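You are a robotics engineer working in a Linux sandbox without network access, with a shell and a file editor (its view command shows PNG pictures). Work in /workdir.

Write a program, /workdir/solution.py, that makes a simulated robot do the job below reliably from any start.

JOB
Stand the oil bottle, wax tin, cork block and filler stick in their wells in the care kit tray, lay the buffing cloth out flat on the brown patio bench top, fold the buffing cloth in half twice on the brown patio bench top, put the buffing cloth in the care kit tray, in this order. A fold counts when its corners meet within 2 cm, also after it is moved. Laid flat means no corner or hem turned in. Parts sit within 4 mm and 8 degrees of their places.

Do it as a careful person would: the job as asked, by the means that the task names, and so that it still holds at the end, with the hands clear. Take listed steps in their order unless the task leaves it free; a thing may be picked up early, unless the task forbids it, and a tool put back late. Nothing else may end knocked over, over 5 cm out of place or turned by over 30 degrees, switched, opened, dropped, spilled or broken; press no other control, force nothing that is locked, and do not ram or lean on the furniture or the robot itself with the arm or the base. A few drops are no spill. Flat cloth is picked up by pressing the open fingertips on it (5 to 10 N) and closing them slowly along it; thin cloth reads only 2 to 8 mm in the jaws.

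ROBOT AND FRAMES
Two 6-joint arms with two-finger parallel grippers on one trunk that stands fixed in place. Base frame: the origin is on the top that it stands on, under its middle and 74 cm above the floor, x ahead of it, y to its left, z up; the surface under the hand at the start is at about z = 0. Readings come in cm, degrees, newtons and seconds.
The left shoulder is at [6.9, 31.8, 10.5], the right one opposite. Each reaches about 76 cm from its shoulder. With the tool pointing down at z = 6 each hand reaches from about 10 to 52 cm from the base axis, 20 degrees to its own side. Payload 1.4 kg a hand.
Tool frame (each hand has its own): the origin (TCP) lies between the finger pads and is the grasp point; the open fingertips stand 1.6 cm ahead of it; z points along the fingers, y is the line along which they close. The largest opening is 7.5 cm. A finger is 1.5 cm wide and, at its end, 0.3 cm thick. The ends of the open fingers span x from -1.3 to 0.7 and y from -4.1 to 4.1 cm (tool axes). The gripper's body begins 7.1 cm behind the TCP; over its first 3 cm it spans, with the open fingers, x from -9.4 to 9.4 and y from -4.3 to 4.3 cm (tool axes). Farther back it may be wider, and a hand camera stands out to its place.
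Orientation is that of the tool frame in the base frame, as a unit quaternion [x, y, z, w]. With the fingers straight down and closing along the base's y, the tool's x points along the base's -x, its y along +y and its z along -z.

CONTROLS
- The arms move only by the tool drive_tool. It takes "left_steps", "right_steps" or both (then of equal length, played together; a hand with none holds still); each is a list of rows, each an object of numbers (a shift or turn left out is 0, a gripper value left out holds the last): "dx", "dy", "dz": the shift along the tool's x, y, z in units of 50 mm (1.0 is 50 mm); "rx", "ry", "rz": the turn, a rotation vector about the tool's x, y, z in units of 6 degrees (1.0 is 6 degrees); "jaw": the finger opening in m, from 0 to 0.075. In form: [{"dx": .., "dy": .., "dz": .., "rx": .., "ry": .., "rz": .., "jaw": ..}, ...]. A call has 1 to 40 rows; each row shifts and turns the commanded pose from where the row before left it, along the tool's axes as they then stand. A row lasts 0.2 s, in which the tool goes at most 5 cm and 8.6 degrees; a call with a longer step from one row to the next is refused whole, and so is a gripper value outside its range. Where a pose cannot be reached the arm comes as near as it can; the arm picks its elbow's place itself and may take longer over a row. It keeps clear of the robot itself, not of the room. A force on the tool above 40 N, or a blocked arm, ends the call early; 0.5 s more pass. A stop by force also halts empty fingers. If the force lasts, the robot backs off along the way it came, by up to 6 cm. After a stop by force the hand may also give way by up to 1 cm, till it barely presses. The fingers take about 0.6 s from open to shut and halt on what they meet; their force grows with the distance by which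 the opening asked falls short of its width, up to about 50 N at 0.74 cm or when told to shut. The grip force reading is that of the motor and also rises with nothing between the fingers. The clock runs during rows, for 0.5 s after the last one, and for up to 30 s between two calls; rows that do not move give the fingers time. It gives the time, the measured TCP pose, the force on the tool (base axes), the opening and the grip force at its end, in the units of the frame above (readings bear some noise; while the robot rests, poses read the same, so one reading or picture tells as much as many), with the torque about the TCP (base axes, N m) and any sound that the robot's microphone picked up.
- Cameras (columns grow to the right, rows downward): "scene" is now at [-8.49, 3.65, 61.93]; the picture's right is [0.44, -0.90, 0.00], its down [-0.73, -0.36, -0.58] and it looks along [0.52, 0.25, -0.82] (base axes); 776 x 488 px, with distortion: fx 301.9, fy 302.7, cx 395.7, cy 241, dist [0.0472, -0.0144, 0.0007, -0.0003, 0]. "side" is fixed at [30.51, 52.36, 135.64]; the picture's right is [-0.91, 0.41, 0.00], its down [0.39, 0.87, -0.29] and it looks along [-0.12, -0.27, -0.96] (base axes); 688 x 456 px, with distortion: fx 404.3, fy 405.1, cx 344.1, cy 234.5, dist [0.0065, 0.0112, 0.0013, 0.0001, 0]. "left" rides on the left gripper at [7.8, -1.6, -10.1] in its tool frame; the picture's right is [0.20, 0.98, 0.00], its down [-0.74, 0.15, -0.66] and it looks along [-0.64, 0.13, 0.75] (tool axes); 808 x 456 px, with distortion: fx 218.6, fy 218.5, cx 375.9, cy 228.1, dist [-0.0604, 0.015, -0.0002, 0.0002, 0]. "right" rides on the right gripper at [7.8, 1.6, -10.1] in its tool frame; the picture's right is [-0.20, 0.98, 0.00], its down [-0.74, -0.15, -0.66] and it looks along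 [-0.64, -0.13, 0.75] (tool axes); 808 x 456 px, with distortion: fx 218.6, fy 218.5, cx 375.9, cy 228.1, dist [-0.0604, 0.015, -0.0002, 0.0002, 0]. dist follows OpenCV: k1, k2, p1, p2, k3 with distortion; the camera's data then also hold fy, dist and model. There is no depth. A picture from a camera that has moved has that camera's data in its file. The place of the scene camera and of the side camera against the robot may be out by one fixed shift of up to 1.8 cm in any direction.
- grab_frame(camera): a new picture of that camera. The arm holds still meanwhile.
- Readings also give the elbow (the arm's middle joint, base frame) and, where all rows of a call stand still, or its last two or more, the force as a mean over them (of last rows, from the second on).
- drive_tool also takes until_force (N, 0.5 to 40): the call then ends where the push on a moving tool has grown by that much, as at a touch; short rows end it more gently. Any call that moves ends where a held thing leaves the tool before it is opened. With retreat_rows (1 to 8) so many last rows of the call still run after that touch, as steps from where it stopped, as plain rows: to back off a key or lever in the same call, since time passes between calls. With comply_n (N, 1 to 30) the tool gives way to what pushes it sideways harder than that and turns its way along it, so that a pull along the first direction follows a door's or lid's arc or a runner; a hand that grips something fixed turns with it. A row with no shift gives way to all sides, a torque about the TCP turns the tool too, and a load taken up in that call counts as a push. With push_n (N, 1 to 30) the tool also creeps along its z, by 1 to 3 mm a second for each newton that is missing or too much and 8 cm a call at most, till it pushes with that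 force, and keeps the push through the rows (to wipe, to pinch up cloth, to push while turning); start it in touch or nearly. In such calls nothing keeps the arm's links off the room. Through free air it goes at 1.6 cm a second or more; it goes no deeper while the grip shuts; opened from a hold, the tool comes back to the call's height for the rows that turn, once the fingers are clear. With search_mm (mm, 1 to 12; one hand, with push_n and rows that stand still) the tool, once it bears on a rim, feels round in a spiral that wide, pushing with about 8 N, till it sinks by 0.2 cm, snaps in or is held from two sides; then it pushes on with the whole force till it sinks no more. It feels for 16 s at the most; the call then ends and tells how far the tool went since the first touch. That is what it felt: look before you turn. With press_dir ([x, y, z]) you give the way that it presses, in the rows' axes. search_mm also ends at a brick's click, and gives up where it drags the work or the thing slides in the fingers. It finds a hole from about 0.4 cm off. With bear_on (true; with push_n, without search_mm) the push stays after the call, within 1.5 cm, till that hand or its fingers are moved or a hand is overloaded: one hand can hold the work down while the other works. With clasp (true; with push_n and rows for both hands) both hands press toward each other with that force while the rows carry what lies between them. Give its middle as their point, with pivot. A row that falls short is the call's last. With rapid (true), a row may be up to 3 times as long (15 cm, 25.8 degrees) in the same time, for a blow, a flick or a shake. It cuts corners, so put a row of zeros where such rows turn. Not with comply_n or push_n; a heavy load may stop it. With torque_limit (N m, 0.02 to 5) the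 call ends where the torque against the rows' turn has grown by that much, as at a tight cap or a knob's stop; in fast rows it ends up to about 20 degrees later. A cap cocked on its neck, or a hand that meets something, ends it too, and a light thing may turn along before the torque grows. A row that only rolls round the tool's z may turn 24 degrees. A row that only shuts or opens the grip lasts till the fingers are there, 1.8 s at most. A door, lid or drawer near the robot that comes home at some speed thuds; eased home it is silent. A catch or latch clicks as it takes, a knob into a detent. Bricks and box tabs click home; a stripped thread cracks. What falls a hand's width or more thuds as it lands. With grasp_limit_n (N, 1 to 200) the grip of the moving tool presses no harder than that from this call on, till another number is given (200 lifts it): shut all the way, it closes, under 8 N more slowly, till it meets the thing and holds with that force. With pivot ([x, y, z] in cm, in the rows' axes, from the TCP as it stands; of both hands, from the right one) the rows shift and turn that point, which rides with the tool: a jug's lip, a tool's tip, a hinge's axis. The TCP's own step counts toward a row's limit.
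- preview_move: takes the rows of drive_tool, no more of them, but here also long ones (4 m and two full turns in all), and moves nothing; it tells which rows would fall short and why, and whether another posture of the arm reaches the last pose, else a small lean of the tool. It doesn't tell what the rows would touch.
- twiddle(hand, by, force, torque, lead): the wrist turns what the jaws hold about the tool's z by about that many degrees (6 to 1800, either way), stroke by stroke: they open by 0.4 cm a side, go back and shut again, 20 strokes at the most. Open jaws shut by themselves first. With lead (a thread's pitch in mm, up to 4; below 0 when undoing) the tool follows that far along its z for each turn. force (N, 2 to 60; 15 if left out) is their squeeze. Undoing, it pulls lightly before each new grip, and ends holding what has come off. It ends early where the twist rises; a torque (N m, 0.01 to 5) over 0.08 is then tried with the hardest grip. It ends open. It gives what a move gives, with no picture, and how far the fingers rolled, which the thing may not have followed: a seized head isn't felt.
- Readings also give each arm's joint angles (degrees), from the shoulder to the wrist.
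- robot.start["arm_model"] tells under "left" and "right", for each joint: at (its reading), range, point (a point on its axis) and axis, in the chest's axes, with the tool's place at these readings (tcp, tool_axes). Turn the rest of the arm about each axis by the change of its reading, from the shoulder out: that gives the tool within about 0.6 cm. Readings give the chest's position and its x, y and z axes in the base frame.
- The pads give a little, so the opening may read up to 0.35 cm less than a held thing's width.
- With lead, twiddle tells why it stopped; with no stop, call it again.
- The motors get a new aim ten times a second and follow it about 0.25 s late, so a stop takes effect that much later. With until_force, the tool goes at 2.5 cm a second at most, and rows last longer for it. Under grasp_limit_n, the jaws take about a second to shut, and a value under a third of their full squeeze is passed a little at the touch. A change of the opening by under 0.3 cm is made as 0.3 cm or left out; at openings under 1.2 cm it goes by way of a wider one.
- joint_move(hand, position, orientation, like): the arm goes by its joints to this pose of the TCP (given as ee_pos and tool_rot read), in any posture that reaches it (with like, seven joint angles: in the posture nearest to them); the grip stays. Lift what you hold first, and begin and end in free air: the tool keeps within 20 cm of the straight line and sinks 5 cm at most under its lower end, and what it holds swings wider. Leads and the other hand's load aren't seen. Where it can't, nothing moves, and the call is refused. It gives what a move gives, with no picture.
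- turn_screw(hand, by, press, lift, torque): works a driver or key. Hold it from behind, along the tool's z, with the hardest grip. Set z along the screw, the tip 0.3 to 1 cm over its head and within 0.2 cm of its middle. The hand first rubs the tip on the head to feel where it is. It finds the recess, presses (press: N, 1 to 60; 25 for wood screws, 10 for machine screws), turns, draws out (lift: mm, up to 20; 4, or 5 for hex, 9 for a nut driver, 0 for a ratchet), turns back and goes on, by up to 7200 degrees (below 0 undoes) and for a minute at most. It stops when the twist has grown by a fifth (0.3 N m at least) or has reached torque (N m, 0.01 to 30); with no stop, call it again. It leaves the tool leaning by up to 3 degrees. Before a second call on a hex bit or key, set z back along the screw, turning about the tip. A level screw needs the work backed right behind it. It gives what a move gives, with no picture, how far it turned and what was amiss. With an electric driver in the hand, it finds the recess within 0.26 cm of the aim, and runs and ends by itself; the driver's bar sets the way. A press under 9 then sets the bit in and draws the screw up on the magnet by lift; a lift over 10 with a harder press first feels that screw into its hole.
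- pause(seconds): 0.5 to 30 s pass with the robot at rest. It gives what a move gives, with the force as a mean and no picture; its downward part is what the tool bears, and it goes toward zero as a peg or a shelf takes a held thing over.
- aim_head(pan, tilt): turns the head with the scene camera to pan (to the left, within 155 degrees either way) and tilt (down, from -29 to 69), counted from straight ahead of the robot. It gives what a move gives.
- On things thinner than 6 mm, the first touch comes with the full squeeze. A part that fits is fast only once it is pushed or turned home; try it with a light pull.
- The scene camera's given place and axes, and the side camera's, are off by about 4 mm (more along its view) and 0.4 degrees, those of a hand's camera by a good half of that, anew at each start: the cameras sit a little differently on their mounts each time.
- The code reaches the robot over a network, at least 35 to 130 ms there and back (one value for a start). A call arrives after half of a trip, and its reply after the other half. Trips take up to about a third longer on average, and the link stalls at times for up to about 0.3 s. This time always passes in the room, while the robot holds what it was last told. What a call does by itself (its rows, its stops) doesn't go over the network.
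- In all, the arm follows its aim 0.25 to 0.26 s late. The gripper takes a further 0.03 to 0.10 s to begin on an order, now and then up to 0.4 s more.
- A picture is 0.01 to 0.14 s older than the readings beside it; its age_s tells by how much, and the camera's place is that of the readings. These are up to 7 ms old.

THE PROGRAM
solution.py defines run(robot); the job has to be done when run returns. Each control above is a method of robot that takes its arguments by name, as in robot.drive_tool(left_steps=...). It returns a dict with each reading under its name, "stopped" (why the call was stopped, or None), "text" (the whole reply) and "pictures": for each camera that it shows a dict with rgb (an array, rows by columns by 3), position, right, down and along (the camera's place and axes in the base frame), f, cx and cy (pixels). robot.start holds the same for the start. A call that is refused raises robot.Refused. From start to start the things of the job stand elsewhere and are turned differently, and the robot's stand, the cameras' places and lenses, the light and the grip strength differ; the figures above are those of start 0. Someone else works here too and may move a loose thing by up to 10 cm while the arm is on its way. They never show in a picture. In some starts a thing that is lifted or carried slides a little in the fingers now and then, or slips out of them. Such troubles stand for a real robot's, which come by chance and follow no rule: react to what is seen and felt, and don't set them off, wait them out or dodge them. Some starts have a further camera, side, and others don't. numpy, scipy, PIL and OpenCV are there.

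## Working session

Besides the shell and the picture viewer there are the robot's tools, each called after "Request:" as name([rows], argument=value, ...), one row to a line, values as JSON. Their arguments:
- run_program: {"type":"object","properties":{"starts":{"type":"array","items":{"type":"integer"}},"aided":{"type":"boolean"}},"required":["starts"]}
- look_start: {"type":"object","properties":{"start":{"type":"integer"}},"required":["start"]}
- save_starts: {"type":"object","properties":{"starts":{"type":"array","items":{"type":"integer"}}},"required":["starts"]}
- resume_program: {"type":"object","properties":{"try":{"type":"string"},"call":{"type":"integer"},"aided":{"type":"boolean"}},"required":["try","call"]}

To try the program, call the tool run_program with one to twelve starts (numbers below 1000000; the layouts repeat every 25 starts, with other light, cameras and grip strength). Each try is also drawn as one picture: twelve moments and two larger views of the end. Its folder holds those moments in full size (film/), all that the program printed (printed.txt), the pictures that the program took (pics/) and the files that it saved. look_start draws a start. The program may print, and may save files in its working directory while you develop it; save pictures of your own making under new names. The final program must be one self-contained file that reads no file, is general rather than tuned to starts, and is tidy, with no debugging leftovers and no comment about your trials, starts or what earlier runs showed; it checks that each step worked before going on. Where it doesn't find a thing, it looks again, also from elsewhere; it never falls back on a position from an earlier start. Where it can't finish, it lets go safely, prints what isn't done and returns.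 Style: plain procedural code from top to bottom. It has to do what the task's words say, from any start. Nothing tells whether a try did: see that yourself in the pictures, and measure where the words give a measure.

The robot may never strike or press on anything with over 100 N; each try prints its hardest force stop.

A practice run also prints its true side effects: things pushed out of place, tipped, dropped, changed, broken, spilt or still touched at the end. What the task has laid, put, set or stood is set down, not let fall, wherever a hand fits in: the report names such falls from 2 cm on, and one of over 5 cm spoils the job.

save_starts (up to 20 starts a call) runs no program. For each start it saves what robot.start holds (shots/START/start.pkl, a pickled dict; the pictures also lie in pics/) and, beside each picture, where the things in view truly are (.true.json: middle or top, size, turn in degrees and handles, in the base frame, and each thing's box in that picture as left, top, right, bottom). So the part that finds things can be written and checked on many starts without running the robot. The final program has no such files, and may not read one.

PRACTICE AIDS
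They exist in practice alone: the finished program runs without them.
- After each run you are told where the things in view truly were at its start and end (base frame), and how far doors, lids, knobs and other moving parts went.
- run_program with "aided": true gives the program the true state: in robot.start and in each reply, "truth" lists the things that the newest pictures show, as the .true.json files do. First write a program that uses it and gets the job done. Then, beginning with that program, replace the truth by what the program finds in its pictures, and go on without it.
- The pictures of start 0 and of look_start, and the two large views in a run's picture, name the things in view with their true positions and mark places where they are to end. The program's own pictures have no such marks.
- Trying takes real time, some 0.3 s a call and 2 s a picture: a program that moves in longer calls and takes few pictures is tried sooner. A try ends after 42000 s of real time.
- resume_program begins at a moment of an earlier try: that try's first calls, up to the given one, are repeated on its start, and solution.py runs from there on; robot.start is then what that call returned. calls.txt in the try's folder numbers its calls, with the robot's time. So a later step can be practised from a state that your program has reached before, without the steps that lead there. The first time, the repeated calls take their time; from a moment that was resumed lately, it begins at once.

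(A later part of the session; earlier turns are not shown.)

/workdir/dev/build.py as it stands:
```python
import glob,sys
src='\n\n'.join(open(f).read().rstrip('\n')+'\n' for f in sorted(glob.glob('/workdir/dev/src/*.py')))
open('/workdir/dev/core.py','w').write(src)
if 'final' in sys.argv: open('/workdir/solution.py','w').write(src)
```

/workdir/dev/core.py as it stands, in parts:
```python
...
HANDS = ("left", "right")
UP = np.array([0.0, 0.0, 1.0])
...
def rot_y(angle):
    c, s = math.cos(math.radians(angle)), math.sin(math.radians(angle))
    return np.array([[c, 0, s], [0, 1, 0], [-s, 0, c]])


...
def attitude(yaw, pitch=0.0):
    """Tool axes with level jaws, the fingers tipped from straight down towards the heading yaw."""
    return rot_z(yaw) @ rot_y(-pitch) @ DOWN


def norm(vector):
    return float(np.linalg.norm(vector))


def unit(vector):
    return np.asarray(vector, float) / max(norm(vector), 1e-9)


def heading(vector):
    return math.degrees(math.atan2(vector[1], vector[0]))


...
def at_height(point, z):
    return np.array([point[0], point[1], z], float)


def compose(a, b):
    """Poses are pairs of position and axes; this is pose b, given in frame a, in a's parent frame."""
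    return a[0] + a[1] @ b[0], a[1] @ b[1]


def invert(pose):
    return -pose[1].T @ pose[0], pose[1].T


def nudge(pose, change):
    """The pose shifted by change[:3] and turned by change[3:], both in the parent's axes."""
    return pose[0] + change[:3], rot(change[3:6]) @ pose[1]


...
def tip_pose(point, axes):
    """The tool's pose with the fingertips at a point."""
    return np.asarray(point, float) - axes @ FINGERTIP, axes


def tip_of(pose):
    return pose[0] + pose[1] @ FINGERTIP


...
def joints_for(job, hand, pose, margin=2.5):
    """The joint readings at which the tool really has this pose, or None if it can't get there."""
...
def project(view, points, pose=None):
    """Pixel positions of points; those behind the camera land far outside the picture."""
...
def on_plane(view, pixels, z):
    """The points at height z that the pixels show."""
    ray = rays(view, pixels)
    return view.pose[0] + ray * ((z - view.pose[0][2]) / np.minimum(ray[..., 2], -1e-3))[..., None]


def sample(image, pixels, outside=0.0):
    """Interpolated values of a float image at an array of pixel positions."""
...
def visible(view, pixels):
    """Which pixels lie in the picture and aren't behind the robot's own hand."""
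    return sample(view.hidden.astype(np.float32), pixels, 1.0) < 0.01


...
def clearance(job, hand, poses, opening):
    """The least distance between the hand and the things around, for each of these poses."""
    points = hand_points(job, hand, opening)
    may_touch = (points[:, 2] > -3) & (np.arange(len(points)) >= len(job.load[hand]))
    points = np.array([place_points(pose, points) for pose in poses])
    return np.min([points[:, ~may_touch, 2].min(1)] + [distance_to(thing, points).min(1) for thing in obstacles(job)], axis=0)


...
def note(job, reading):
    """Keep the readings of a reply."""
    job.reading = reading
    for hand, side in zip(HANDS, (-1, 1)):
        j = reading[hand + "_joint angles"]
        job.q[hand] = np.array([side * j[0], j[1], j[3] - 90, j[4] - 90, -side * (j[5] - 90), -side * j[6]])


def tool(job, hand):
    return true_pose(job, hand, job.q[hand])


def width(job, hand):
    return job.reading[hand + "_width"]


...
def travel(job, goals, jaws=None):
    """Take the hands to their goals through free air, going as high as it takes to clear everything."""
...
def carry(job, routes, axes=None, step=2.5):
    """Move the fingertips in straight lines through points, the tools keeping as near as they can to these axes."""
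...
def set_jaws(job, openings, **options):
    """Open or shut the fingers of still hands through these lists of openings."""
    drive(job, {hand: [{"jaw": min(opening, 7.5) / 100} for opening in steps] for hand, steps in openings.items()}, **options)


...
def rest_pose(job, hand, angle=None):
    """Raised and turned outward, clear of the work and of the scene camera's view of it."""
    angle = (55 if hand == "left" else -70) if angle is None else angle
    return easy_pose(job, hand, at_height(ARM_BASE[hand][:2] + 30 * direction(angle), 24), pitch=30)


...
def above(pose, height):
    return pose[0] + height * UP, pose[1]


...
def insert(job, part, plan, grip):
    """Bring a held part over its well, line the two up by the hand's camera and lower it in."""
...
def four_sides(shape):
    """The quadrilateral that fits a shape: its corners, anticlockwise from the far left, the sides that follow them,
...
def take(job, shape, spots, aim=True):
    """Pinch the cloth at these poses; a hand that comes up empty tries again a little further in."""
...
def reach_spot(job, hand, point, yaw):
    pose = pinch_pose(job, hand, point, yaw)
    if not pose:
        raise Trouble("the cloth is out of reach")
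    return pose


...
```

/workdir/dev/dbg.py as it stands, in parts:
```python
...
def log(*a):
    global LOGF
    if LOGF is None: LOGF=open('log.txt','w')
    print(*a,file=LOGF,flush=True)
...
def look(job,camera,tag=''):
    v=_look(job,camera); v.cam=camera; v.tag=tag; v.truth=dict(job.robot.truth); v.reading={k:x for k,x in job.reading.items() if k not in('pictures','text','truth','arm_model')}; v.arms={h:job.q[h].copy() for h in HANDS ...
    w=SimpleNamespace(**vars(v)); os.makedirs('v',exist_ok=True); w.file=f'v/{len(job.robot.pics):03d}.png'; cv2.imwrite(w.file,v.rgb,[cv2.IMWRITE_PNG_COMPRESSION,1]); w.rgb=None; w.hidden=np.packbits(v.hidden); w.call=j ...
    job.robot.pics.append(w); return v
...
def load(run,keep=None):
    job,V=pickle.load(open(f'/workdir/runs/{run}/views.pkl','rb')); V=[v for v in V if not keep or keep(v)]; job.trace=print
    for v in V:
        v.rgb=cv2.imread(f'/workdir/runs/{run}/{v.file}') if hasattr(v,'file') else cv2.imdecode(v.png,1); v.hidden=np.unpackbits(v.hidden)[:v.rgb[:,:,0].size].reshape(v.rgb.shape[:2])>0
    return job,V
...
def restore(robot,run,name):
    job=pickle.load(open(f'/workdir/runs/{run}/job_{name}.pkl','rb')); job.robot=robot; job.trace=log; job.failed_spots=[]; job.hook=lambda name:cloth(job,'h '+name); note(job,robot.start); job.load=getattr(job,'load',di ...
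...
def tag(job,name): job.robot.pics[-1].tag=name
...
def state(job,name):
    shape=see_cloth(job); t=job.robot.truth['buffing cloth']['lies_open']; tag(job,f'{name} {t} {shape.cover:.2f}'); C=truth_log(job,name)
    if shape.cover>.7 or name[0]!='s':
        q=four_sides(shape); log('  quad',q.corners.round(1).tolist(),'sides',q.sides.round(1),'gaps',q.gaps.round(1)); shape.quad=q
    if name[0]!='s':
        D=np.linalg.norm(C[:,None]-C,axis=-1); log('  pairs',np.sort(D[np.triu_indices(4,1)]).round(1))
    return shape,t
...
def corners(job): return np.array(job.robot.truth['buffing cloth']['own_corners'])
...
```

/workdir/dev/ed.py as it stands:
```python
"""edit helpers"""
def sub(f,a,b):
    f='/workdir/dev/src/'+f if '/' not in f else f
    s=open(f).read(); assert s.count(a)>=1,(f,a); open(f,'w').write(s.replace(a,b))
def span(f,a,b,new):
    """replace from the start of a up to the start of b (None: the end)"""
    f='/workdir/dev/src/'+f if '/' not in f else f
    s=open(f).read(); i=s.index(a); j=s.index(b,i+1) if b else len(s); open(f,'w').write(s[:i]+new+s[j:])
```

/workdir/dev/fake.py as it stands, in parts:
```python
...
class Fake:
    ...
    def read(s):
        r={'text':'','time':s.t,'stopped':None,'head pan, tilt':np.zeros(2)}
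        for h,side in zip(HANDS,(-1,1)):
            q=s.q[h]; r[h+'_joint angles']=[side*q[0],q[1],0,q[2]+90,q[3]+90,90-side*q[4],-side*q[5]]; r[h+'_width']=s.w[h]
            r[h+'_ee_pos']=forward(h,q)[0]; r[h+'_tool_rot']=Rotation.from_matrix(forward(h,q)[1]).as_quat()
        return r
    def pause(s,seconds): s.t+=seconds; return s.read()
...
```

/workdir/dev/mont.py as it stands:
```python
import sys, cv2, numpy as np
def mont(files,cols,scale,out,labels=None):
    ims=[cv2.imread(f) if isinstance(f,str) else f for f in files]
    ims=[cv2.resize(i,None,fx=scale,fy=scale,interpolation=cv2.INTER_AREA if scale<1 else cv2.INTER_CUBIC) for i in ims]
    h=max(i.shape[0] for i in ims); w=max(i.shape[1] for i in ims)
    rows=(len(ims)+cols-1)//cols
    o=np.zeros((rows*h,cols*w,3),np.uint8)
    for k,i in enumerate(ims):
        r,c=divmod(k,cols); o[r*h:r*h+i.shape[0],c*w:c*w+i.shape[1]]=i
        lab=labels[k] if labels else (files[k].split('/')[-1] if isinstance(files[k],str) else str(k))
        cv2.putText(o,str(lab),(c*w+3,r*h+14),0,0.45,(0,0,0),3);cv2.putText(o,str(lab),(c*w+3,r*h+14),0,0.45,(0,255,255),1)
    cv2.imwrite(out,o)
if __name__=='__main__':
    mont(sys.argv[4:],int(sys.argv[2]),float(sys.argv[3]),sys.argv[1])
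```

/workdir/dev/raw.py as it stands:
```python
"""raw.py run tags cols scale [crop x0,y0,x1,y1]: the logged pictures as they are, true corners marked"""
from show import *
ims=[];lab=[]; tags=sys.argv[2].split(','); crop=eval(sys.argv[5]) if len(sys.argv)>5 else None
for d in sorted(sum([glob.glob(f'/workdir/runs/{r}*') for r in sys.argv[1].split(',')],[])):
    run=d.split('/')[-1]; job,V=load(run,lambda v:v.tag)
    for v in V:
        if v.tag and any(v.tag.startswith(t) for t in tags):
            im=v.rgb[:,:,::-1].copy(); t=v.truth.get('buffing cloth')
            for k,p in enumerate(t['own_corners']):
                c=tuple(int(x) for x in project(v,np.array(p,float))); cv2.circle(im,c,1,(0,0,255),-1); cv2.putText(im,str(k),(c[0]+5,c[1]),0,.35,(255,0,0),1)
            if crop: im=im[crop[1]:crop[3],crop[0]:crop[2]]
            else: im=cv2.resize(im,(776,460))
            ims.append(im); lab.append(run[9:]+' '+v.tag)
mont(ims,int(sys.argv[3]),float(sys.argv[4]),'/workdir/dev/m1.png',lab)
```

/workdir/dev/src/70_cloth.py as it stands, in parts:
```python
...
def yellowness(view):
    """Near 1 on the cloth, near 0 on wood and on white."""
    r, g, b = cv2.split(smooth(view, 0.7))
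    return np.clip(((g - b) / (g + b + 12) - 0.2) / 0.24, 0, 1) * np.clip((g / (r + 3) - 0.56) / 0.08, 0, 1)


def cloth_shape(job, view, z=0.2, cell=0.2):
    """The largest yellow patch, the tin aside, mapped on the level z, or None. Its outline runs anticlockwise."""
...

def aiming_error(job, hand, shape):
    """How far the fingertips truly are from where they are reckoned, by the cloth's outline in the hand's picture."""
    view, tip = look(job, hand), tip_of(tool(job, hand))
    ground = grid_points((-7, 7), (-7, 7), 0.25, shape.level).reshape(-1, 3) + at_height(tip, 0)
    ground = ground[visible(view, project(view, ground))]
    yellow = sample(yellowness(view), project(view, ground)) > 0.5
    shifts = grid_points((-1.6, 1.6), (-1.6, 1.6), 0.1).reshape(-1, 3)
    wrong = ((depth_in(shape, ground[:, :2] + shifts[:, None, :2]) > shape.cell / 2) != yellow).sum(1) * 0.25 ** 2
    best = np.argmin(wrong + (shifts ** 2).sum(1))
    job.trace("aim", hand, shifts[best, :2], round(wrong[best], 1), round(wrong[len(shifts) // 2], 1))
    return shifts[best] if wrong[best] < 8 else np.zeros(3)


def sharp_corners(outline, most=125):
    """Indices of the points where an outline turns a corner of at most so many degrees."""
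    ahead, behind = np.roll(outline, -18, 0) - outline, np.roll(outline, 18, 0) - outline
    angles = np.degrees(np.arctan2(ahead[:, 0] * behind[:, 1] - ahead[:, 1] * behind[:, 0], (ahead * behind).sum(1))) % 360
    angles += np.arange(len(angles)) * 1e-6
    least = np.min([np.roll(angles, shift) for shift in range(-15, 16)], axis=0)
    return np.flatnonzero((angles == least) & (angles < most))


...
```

```bash
cd /workdir/dev; cat > t50.py <<'E'
from dbg import *
job=pickle.load(open('/workdir/runs/042_start108/job_parts.pkl','rb'))
for hand,y,yaws in (('left',-6,(-90,90)),('left',-3,(-90,)),('right',-38,(90,-90)),('right',-35,(90,-90))):
  for yaw in yaws:
    print(hand,y,yaw)
    for z in (2,5,18):
      s=''
      for x in (22,26,30,34,38,42,46,50,54,58,60):
        ok=[t for t in range(-30,100,5) if joints_for(job,hand,(p:=tip_pose((x,y,z),rot_y(-t)@attitude(yaw))),6) is not None and clearance(job,hand,[p],2.5)[0]>.8]
        s+=f' {x}:{ok[0]}..{ok[-1]}' if ok else f' {x}:-'
      print('  z',z,s)
E
python3 t50.py; cat /workdir/runs/045*/log.txt
```

```text
left -6 -90
  z 2  22:-20..55 26:-15..55 30:-5..55 34:0..55 38:10..55 42:35..55 46:- 50:- 54:35..35 58:45..65 60:50..65
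  z 5  22:-10..75 26:-5..75 30:0..75 34:5..75 38:10..75 42:20..75 46:25..75 50:- 54:40..40 58:45..75 60:50..85
  z 18  22:55..70 26:40..80 30:35..85 34:35..90 38:40..95 42:40..95 46:45..95 50:50..95 54:55..95 58:60..95 60:65..95
left -6 90
  z 2  22:- 26:- 30:- 34:- 38:- 42:- 46:- 50:- 54:- 58:- 60:-
  z 5  22:- 26:- 30:- 34:- 38:- 42:- 46:- 50:- 54:- 58:- 60:-
  z 18  22:- 26:- 30:90..90 34:85..90 38:80..90 42:80..95 46:75..95 50:70..90 54:65..90 58:65..95 60:60..95
left -3 -90
  z 2  22:-25..45 26:-20..45 30:-10..45 34:-5..45 38:10..45 42:35..50 46:- 50:- 54:30..35 58:40..65 60:40..65
  z 5  22:-20..50 26:-10..70 30:-5..70 34:0..70 38:5..70 42:10..70 46:20..70 50:25..25 54:35..40 58:40..75 60:45..85
  z 18  22:40..75 26:35..80 30:30..85 34:30..90 38:30..95 42:35..95 46:40..95 50:45..95 54:50..95 58:55..95 60:60..95
right -38 90
  z 2  22:-30..-5 26:-30..5 30:-30..10 34:-25..20 38:-20..25 42:-15..35 46:-10..40 50:-5..50 54:0..65 58:5..65 60:10..65
  z 5  22:-25..5 26:-25..10 30:-20..20 34:-20..25 38:-15..30 42:-10..35 46:-5..45 50:0..55 54:0..65 58:10..80 60:10..85
  z 18  22:- 26:20..45 30:15..55 34:10..55 38:10..55 42:10..60 46:15..65 50:15..70 54:20..80 58:25..95 60:25..95
right -38 -90
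  z 2  22:-30..5 26:-30..15 30:-30..20 34:-25..25 38:-20..30 42:-15..40 46:-10..45 50:-5..60 54:0..65 58:5..65 60:10..65
  z 5  22:-30..15 26:-25..20 30:-20..25 34:-15..30 38:-15..35 42:-10..45 46:-5..50 50:0..60 54:5..80 58:10..85 60:15..85
  z 18  22:25..50 26:15..65 30:15..60 34:10..60 38:10..60 42:15..65 46:15..70 50:15..80 54:20..95 58:25..95 60:30..95
right -35 90
  z 2  22:-30..-5 26:-30..5 30:-30..10 34:-25..20 38:-20..25 42:-15..30 46:-10..40 50:-5..50 54:0..60 58:5..65 60:10..65
  z 5  22:-25..5 26:-25..10 30:-20..15 34:-20..25 38:-15..30 42:-10..35 46:-5..45 50:-5..50 54:0..65 58:10..80 60:10..85
  z 18  22:25..50 26:20..55 30:15..50 34:10..55 38:10..55 42:10..60 46:15..65 50:15..70 54:20..80 58:25..95 60:25..95
right -35 -90
  z 2  22:-30..0 26:-30..10 30:-30..15 34:-25..20 38:-20..30 42:-15..35 46:-10..45 50:-5..55 54:0..65 58:5..65 60:10..65
  z 5  22:-25..10 26:-25..15 30:-20..20 34:-20..30 38:-15..35 42:-10..40 46:-5..50 50:0..55 54:5..70 58:10..85 60:10..85
  z 18  22:30..40 26:15..60 30:15..55 34:10..55 38:10..60 42:10..60 46:15..65 50:15..75 54:20..90 58:25..95 60:30..95
CLOTH s5  [[16.2, -38.6, 0.1], [50.4, -39.3, 0.1], [51.1, -4.5, 0.2], [17.7, -4.0, 1.0]] 0.94 t 506.1 calls 2
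  quad [[51.0, -4.599999904632568], [17.399999618530273, -3.5], [16.700000762939453, -38.599998474121094], [51.0, -38.599998474121094]] sides [33.6 35.1 34.3 34. ] gaps [0.  1.3 0.6 1.2]
aim left [0.  0.5] 2.1 8.3
aim right [0.2 0.1] 9.4 10.1
  press 7.0 [-0.3 -0.  -0.2] [-0.4  0.3 -0.2]
  pinch left [34.2 -6.1] yaw -91 tilt 4 off [-0.6  0.1 -0.1] w 0.29
  pinch right [ 33.9 -37. ] yaw 89 tilt 0 off [-0.6  0.3 -0.2] w 0.2
CLOTH h hang  [[45.5, -40.2, 3.7], [45.6, -40.6, 3.1], [44.0, -5.7, 1.3], [41.8, -7.0, 4.4]] 0.12 t 530.1 calls 11
CLOTH h laid  [[37.6, -40.2, 0.1], [39.7, -38.7, 0.1], [40.5, -4.5, 0.2], [35.5, -6.2, 0.1]] 0.5 t 533.1 calls 13
CLOTH f1  [[37.6, -40.2, 0.1], [39.7, -38.7, 0.1], [40.4, -4.6, 0.2], [35.6, -6.1, 0.1]] 0.53 t 543.0 calls 17
  quad [[41.099998474121094, -5.0], [22.600000381469727, -5.0], [24.200000762939453, -40.599998474121094], [42.29999923706055, -39.20000076293945]] sides [18.5 35.7 18.2 34.2] gaps [0.5 0.5 0.5 1.8]
  pairs [ 2.6  5.  32.9 34.1 34.2 35.7]
KEEP half calls 17 t 543.0
  press 7.0 [-0.  -0.1 -0.1]
  pinch right [ 25.1 -22.7] yaw 2 tilt 0 off [ 0.1 -0.  -0.1] w 0.75
  press 7.0 [ 0.1 -0.2 -0.1]
  pinch right [ 31.6 -22.5] yaw 2 tilt 0 off [ 0.1 -0.1 -0.1] w 0.81
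CLOTH h hang  [[32.7, -33.2, 0.1], [39.7, -13.8, 5.0], [42.3, -13.5, 5.9], [35.0, -8.1, 0.1]] 0.18 t 574.5 calls 29
CLOTH h laid  [[32.1, -34.6, 0.2], [39.9, -20.5, 1.1], [43.3, -21.7, 0.2], [30.0, -9.9, 0.1]] 0.27 t 577.3 calls 31
CLOTH f2  [[32.1, -34.6, 0.1], [39.9, -20.5, 1.2], [43.5, -21.9, 0.2], [30.0, -9.9, 0.1]] 0.29 t 583.7 calls 35
  quad [[31.0, -9.699999809265137], [23.799999237060547, -15.600000381469727], [31.600000381469727, -36.400001525878906], [54.0, -38.400001525878906]] sides [ 9.3 22.2 22.4 36.8] gaps [ 1.3  1.4  0.5 11.4]
  pairs [ 4.  14.5 16.2 17.1 18.1 24.8]
KEEP quarter calls 35 t 583.7
  press 7.0 [-0.3  0.2 -0.2]
  pinch right [ 43.  -35.7] yaw 85 tilt 0 off [-1.6  0.3 -0.1] w 0.0
CLOTH h hang  [[32.2, -34.6, 0.1], [40.1, -20.6, 1.1], [44.1, -22.2, 0.4], [30.0, -9.9, 0.1]] 0.3 t 606.1 calls 42
CLOTH h laid  [[32.2, -34.6, 0.1], [40.1, -20.6, 1.1], [44.1, -22.2, 0.4], [30.0, -9.9, 0.1]] 0.3 t 608.9 calls 44
CLOTH f3  [[32.2, -34.6, 0.1], [40.1, -20.6, 1.1], [44.1, -22.2, 0.4], [30.0, -9.9, 0.1]] 0.3 t 620.0 calls 49
  spread 24.8
```

```bash
cd /workdir; cat >> dev/dbg.py <<'E'
def variant():
    import fcntl
    with open('/workdir/dev/queue.txt','r+') as f:
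        fcntl.flock(f,fcntl.LOCK_EX); L=f.read().splitlines(); f.seek(0); f.truncate(); f.write('\n'.join(L[1:]))
    log('VARIANT',L[0]); return SimpleNamespace(**eval('dict(%s)'%L[0]))
def flat108(robot,box):
    job=restore(robot,'042_start108','parts'); box.append(job)
    travel(job,{h:above(rest_pose(job,h),1) for h in HANDS})
    return job,state(job,'s5')[0]
def pairs(job,tag,cam='scene',P=((0,1),(3,2))):
    look(job,cam,tag); C=corners(job); log('PAIRS',tag,*[(C[j]-C[i]).round(1) for i,j in P],'z',C[:,2],'tips',*[tip_of(tool(job,h)).round(1) for h in HANDS],'w',[width(job,h) for h in HANDS],'' if 'buffing cloth' in job.robot.seen else 'STALE'); return C
def move_tips(job,routes,axes,step=2.5): carry(job,routes,axes,step)
E
cat > solution.py <<'E'
import sys; sys.path.insert(0,'/workdir/dev')
from dbg import *
@guarded
def run(robot,box):
    V=variant(); job,shape=flat108(robot,box)
    far_left, near_left, near_right, far_right = four_sides(shape).corners
    ends = (far_left + near_left) / 2, (far_right + near_right) / 2
    across = unit(ends[0] - ends[1])
    spots = {hand: reach_spot(job, hand, end - side * 1.6 * across, heading(across) - 90 - side * 90) for hand, end, side in zip(HANDS, ends, (1, -1))}
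    take(job, shape, spots)
    ys={h:tip_of(tool(job,h))[1] for h in HANDS}; x0=tip_of(tool(job,'left'))[0]
    def go(path,tilt,step=2.5): carry(job,{h:[np.array([x,ys[h],z]) for x,z in path] for h in HANDS},{h:rot_y(-tilt)@attitude(y) for h,y in zip(HANDS,(-90,90))},step)
    go([(x0,6),(x0,20),(V.x0,20)],20); note(job,job.robot.pause(seconds=1)); pairs(job,'hang')
    for k,p in enumerate(V.path):
        go([p],20,V.step); pairs(job,f'l{k}')
    look(job,'right','r0'); look(job,'left','r1')
    set_jaws(job,{h:[4,4,4] for h in HANDS}); pairs(job,'open')
    carry(job,{h:[tip_of(tool(job,h))+6*UP] for h in HANDS}); look(job,'right','r2')
    shape,t=state(job,'f1'); pairs(job,'f1')
E
cat > dev/queue.txt <<'E'
x0=52,step=2.5,path=[(50,16),(40,13),(35,10),(31,7),(28,5),(26,3),(24,1.5),(22,0.5)]
x0=52,step=2.5,path=[(50,16.5),(42,14.5),(35,11),(28,6)]
E
```

```text
(no output)
```

Request:
resume_program(try="042_start108", call=249, aided=true)

```text
start 108: the program ran to its end; ended at 517 s after 7 calls; force stops 1, the hardest at 40 N; side effects: ck cloth is still touched; picture: runs/048_start108/film.png
truly, at the start (base frame, cm): worktop oil bottle middle [42.6, 29.3, 5.2], turned 31.0 degrees; wax tin middle [42.1, -13.8, 1.9], turned 126.0 degrees; cork block middle [50.9, 5.6, 1.9], turned 99.0 degrees; filler stick middle [49.2, 17.9, 3.4], turned 178.0 degrees; buffing cloth middle [1.6, 58.6, 2.2], its own corners [[14.3, 62.4, 0.4], [2.4, 64.9, 0.1], [-9.1, 63.7, 0.1], [-3.6, 49.6, 0.1]], 21% lying open; brown patio bench top top [22.0, -20.0, 0.0], turned -90.0 degrees; care kit tray top [23.6, 12.0, 0.6], turned -90.0 degrees; care kit tray middle [27.5, 12.0, 1.8], turned 90.0 degrees
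truly, at the end (base frame, cm): worktop oil bottle middle [39.5, 3.4, 5.8], turned -77.0 degrees; wax tin middle [39.6, 9.8, 2.5], turned 128.0 degrees; cork block middle [39.6, 17.0, 2.5], turned -90.0 degrees; filler stick middle [39.7, 21.9, 4.0], turned -169.0 degrees; buffing cloth middle [33.8, -21.5, 0.2], its own corners [[16.2, -38.6, 0.1], [50.4, -39.3, 0.1], [51.1, -4.5, 0.2], [17.7, -4.0, 1.0]], 94% lying open; brown patio bench top top [22.0, -20.0, 0.0], turned -90.0 degrees; care kit tray top [23.5, 12.0, 0.6], turned -90.0 degrees; care kit tray middle [27.5, 12.0, 1.8], turned 90.0 degrees
```

Request:
resume_program(try="042_start108", call=249, aided=true)

```text
start 108: the program ran to its end; ended at 549 s after 28 calls; force stops 0; side effects: none; picture: runs/049_start108/film.png
truly, at the start (base frame, cm): worktop oil bottle middle [42.6, 29.3, 5.2], turned 31.0 degrees; wax tin middle [42.1, -13.8, 1.9], turned 126.0 degrees; cork block middle [50.9, 5.6, 1.9], turned 99.0 degrees; filler stick middle [49.2, 17.9, 3.4], turned 178.0 degrees; buffing cloth middle [1.6, 58.6, 2.2], its own corners [[14.3, 62.4, 0.4], [2.4, 64.9, 0.1], [-9.1, 63.7, 0.1], [-3.6, 49.6, 0.1]], 21% lying open; brown patio bench top top [22.0, -20.0, 0.0], turned -90.0 degrees; care kit tray top [23.6, 12.0, 0.6], turned -90.0 degrees; care kit tray middle [27.5, 12.0, 1.8], turned 90.0 degrees
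truly, at the end (base frame, cm): worktop oil bottle middle [39.5, 3.4, 5.8], turned -77.0 degrees; wax tin middle [39.6, 9.8, 2.5], turned 128.0 degrees; cork block middle [39.6, 17.0, 2.5], turned -90.0 degrees; filler stick middle [39.7, 21.9, 4.0], turned -169.0 degrees; buffing cloth middle [33.5, -21.7, 0.3], its own corners [[40.6, -39.0, 0.1], [41.3, -39.7, 0.1], [43.7, -4.5, 0.9], [39.6, -3.9, 0.1]], 53% lying open; brown patio bench top top [22.0, -20.0, 0.0], turned -90.0 degrees; care kit tray top [23.5, 12.0, 0.6], turned -90.0 degrees; care kit carton middle [-0.5, -66.0, 5.5], turned 96.0 degrees
```

```bash
cd /workdir; cat runs/048*/log.txt runs/049*/log.txt; tail -12 runs/048*/calls.txt | cut -c1-250
```

```text
VARIANT x0=52,step=2.5,path=[(50,16),(40,13),(35,10),(31,7),(28,5),(26,3),(24,1.5),(22,0.5)]
CLOTH s5  [[16.2, -38.6, 0.1], [50.4, -39.3, 0.1], [51.1, -4.5, 0.2], [17.7, -4.0, 1.0]] 0.94 t 506.1 calls 2
  quad [[51.0, -4.599999904632568], [17.399999618530273, -3.5], [16.700000762939453, -38.599998474121094], [51.0, -38.599998474121094]] sides [33.6 35.1 34.3 34. ] gaps [0.  1.3 0.6 1.3]
aim left [-0.4  0.5] 1.3 8.2
aim right [0.1 0.1] 9.6 10.2
STOPPED drive_tool stopped in row 8 (left hand): the force on the tool passed its limit a
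FAILED ~~~~~^^^^^^^^^^^^^^^^^^^^^^^^^^^^^^^^^^^^^^^^^^^^^^^^^^^^^^^^^^^^^^^^^^^^^^^^^^^^^^^^^^^^^^^
                 for hand, pose in spots.items()}, forces=[0] * len(heights) + [force / 2, force, force])
                 ^^^^^^^^^^^^^^^^^^^^^^^^^^^^^^^^^^^^^^^^^^^^^^^^^^^^^^^^^^^^^^^^^^^^^^^^^^^^^^^^^^^^^^^^
  File "/workdir/dev/core.py", line 651, in follow
    send(job, commands, jaws, **options)
    ~~~~^^^^^^^^^^^^^^^^^^^^^^^^^^^^^^^^
  File "/workdir/dev/core.py", line 619, in send
    drive(job, {hand: rows[hand][first:first + 40] for hand in rows}, **options)
    ~~~~~^^^^^^^^^^^^^^^^^^^^^^^^^^^^^^^^^^^^^^^^^^^^^^^^^^^^^^^^^^^^^^^^^^^^^^^
  File "/workdir/dev/core.py", line 600, in drive
    raise Trouble(problem)
core.Trouble: stopped in row 8 (left hand): the force on the tool passed its limit at 40 N (the readings are from after the stop); the commanded pose is now the measured one

VARIANT x0=52,step=2.5,path=[(50,16.5),(42,14.5),(35,11),(28,6)]
CLOTH s5  [[16.2, -38.6, 0.1], [50.4, -39.3, 0.1], [51.1, -4.5, 0.2], [17.7, -4.0, 1.0]] 0.94 t 506.1 calls 2
  quad [[51.0, -4.599999904632568], [17.399999618530273, -3.5], [16.700000762939453, -38.599998474121094], [51.0, -38.599998474121094]] sides [33.6 35.1 34.3 34. ] gaps [0.  1.3 0.6 1.3]
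aim left [0.1 0.4] 1.7 6.8
aim right [0.1 0.1] 9.9 10.5
  press 7.0 [-0.3 -0.1 -0.2] [-0.3  0.3 -0.2]
  pinch left [34.1 -6. ] yaw -91 tilt 4 off [-0.5 -0.1 -0.2] w 0.29
  pinch right [ 33.9 -37. ] yaw 89 tilt 0 off [-0.5  0.4 -0.2] w 0.29
PAIRS hang [0.1 0.  0.4] [ 6.5 -0.6 -2.8] z [5.1 5.5 3.7 6.5] tips [52.2 -6.5 20.2] [ 52.  -36.3  20.5] w [0.26, 0.2] 
PAIRS l0 [ 0.  -0.2  0.3] [ 3.7  0.  -3. ] z [1.3 1.6 0.1 3.1] tips [50.1 -6.6 16.9] [ 49.9 -36.4  16.8] w [0.26, 0.2] 
PAIRS l1 [0.1 0.  0.3] [ 8.   0.4 -0.6] z [0.1 0.4 0.1 0.7] tips [42.1 -6.7 14.6] [ 42.1 -36.3  15.1] w [0.26, 0.2] 
PAIRS l2 [ 0.9 -0.8  0.1] [ 5.4 -1.2  0.6] z [0.1 0.2 0.7 0.1] tips [34.9 -6.2 10.5] [ 35.1 -36.2  11.5] w [0.26, 0.2] 
PAIRS l3 [ 0.7 -0.7  0. ] [ 4.3 -0.7  0.8] z [0.1 0.1 0.9 0.1] tips [28.1 -6.3  5.6] [ 28.2 -36.4   6.4] w [0.26, 0.2] 
PAIRS open [ 0.7 -0.7  0. ] [ 4.1 -0.6  0.8] z [0.1 0.1 0.9 0.1] tips [28.  -6.4  5.6] [ 28.2 -36.4   6.5] w [3.97, 4.0] 
CLOTH f1  [[40.6, -39.0, 0.1], [41.3, -39.7, 0.1], [43.7, -4.5, 0.9], [39.6, -3.9, 0.1]] 0.53 t 548.2 calls 27
  quad [[44.5, -3.5999999046325684], [25.100000381469727, -4.099999904632568], [25.600000381469727, -39.29999923706055], [42.79999923706055, -38.70000076293945]] sides [19.4 35.2 17.2 35.1] gaps [0.9 2.  1.4 1.6]
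  pairs [ 1.   4.2 34.6 35.1 35.3 35.8]
PAIRS f1 [ 0.7 -0.7  0. ] [ 4.1 -0.6  0.8] z [0.1 0.1 0.9 0.1] tips [23.5 54.8 22.4] [ 16.7 -58.8  22.3] w [3.97, 4.0] 
245 494.4 s drive_tool
246 496.0 s drive_tool
247 497.9 s drive_tool
248 504.9 s drive_tool
249 505.1 s grab_frame
250 506.1 s drive_tool
251 506.2 s grab_frame
252 513.3 s drive_tool
253 514.4 s pause
254 514.5 s grab_frame
255 514.8 s grab_frame
256 517.2 s drive_tool
```

```bash
cd /workdir/dev; python3 raw.py 049 hang,l,open,f1,r 3 0.66; python3 - <<'E'
from dbg import *
job=pickle.load(open('/workdir/runs/042_start108/job_parts.pkl','rb'))
for x in (30,34,38):
  for p in (0,4,8,12,16,20):
    print(x,p,joints_for(job,'left',tip_pose((x,-6.2,0),attitude(-90,p))))
E
```

```text
30 0 [-61.32  46.81 -27.84 -22.01   0.16 -31.16]
30 4 [-60.53  42.39 -20.72 -28.16  -1.85 -31.89]
30 8 [-59.69  38.37 -14.26 -34.01  -3.95 -32.55]
30 12 [-58.79  34.68  -8.28 -39.66  -6.15 -33.12]
30 16 [-57.85  31.27  -2.67 -45.18  -8.44 -33.61]
30 20 [-56.85  28.13   2.65 -50.64 -10.82 -34.  ]
34 0 [-57.21  53.73 -40.33 -16.42   0.16 -35.27]
34 4 [-56.35  48.58 -31.57 -23.35  -2.1  -36.06]
34 8 [-55.45  44.17 -24.12 -29.63  -4.45 -36.77]
34 12 [-54.5   40.25 -17.49 -35.53  -6.89 -37.38]
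34 16 [-53.5   36.72 -11.43 -41.19  -9.43 -37.9 ]
34 20 [-52.45  33.52  -5.8  -46.7  -12.06 -38.31]
38 0 None
38 4 [-52.55  57.58 -48.11 -15.64  -2.31 -39.86]
38 8 [-51.61  51.84 -37.8  -23.31  -4.87 -40.59]
38 12 [-50.62  47.25 -29.62 -29.9   -7.53 -41.23]
38 16 [-49.59  43.33 -22.6  -35.96 -10.28 -41.77]
38 20 [-48.52  39.89 -16.32 -41.7  -13.11 -42.19]
```

View /workdir/dev/m1.png

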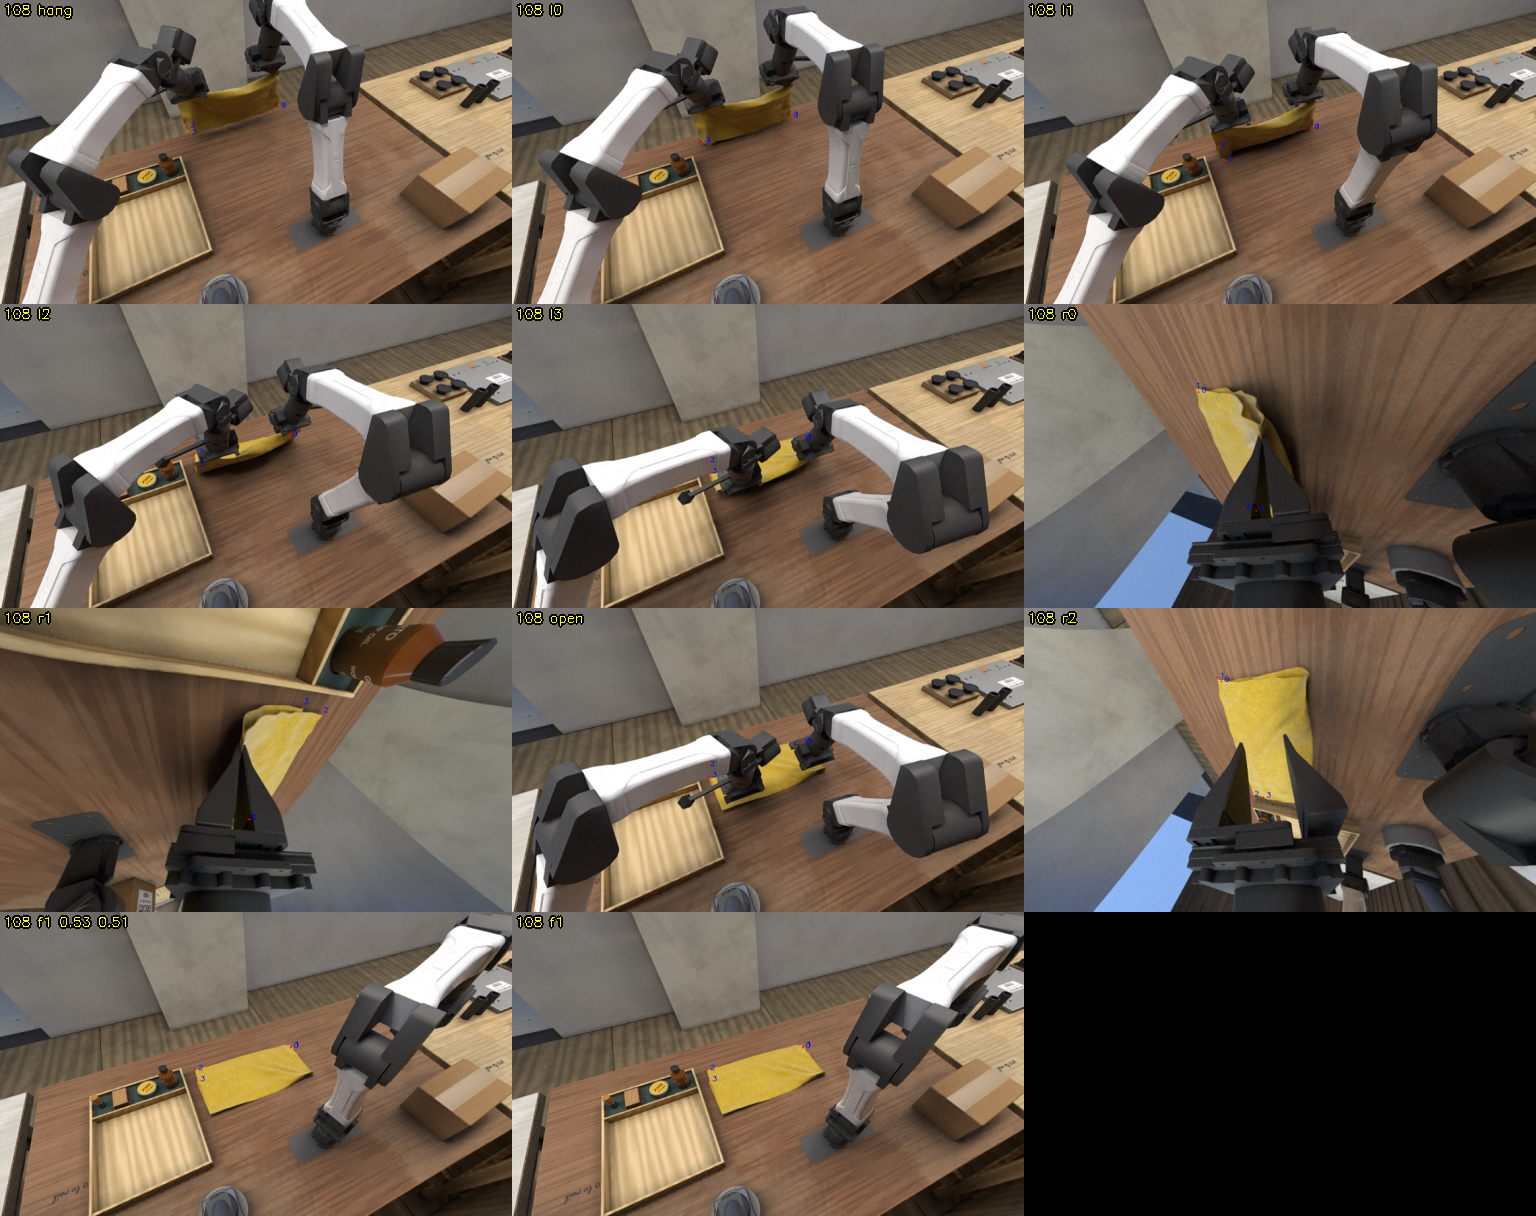

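```bash
cd /workdir/dev; cat > e52.py <<'E'
from ed import *
span('70_cloth.py','def aiming_error','def sharp_corners','''def hem_pixels(view, yellow, points, normals, reach):
    """Which of these points of an outline have the cloth's edge within reach along their normals, and the edge's pixels."""
    pixels = project(view, points[:, None] + np.linspace(-reach, reach, 41)[:, None] * normals[:, None])
    inside = sample(yellow, pixels) > 0.5
    found = visible(view, pixels).all(1) & inside[:, :2].all(1) & ~inside[:, -2:].any(1)
    return found, project(view, points + ((inside.mean(1) - 0.5) * 2 * reach)[:, None] * normals)[found]


def aiming_error(job, hand, shape):
    """How far the fingertips truly are from where they are reckoned, by the cloth's outline in the hand's picture."""
    view, tip = look(job, hand), tip_of(tool(job, hand))
    reckoned, yellow, change = view.pose, yellowness(view), np.zeros(6)
    along = np.roll(shape.outline, -4, 0) - np.roll(shape.outline, 4, 0)
    normals = np.c_[along[:, 1], -along[:, 0], np.zeros(len(along))] / (np.linalg.norm(along, axis=1)[:, None] + 1e-9)
    points = np.c_[shape.outline, np.full(len(along), shape.level)]
    near = np.flatnonzero(np.linalg.norm(points - tip, axis=1) < 27)[::4]
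    for reach in (2.4, 1.4, 1.0):
        found, pixels = hem_pixels(view, yellow, points[near], normals[near], reach)
        if found.sum() < 8:
            return np.zeros(3)
        seen, facing = points[near[found]], normals[near[found]]

        def misfit(change):
            view.pose = nudge(reckoned, change)
            off = ((on_plane(view, pixels, shape.level) - seen) * facing).sum(1)
            return np.r_[off / (0.15 + np.linalg.norm(seen - tip, axis=1) / 70), change / (0.5, 0.5, 0.2, 0.3, 0.3, 0.5)]

        change = least_squares(misfit, change, loss="soft_l1", max_nfev=15).x
        view.pose = nudge(reckoned, change)
    error = compose(view.pose, compose(invert(reckoned), (tip, np.eye(3))))[0] - tip
    job.trace("aim", hand, error, change[3:], found.sum(), round(np.median(np.abs(misfit(change))), 1))
    return at_height(error, 0)


''')
E
python3 e52.py; python3 build.py; cat > t51.py <<'E'
from dbg import *
from mont import mont
import glob
ims=[];lab=[]
for d in sorted(sum([glob.glob(f'/workdir/runs/{r}*') for r in sys.argv[1].split(',')],[])) if (sys:=__import__('sys')) else 0:
    run=d.split('/')[-1]; job,V=load(run); shape=None; n=0
    for v in V:
        if v.cam=='scene' and v.tag.startswith('s'): shape=cloth_shape(job,v); n=0
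        elif v.cam in HANDS and not v.tag and shape is not None and n<2 and shape.cover>float(sys.argv[2]):
            n+=1; job.q=v.arms; core.look=lambda j,h:v; p0=v.pose
            e=aiming_error(job,v.cam,shape); im=v.rgb[:,:,::-1].copy(); P=np.c_[shape.outline,np.full(len(shape.outline),.2)]
            for p in project(v,P[::5],p0): cv2.circle(im,tuple(int(x) for x in p),1,(0,0,255),-1)
            for p in project(v,P[::5]): cv2.circle(im,tuple(int(x) for x in p),1,(255,0,0),-1)
            ims.append(im); lab.append(run+' '+v.cam+' '+str(e[:2].round(1)))
mont(ims[:12],3,.64,'/workdir/dev/m1.png',lab)
E
python3 t51.py 045,048,049,042_start101,042_start102 .8
```

```text
aim left [-0.55  0.23 -0.02] [ 0.09 -0.01 -0.21] 36 0.3
aim right [ 0.69  0.34 -0.07] [ 0.   -0.06 -0.37] 43 0.3
aim left [-0.44  0.11 -0.03] [ 0.08  0.   -0.23] 33 0.2
aim right [ 1.11  0.52 -0.01] [ 0.03 -0.05  0.07] 33 0.2
aim left [ 0.04  0.26 -0.27] [0.01 0.16 0.15] 63 0.4
aim right [ 1.1  -0.05  0.3 ] [ 0.16  0.02 -0.01] 62 0.6
aim left [-0.02  0.29 -0.21] [0.01 0.17 0.2 ] 60 0.4
aim right [ 1.02 -0.01  0.25] [0.17 0.02 0.12] 63 0.6
aim left [-0.02  0.28 -0.23] [-0.    0.07  0.2 ] 60 0.4
aim right [ 1.04 -0.03  0.26] [0.14 0.03 0.09] 62 0.5
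```

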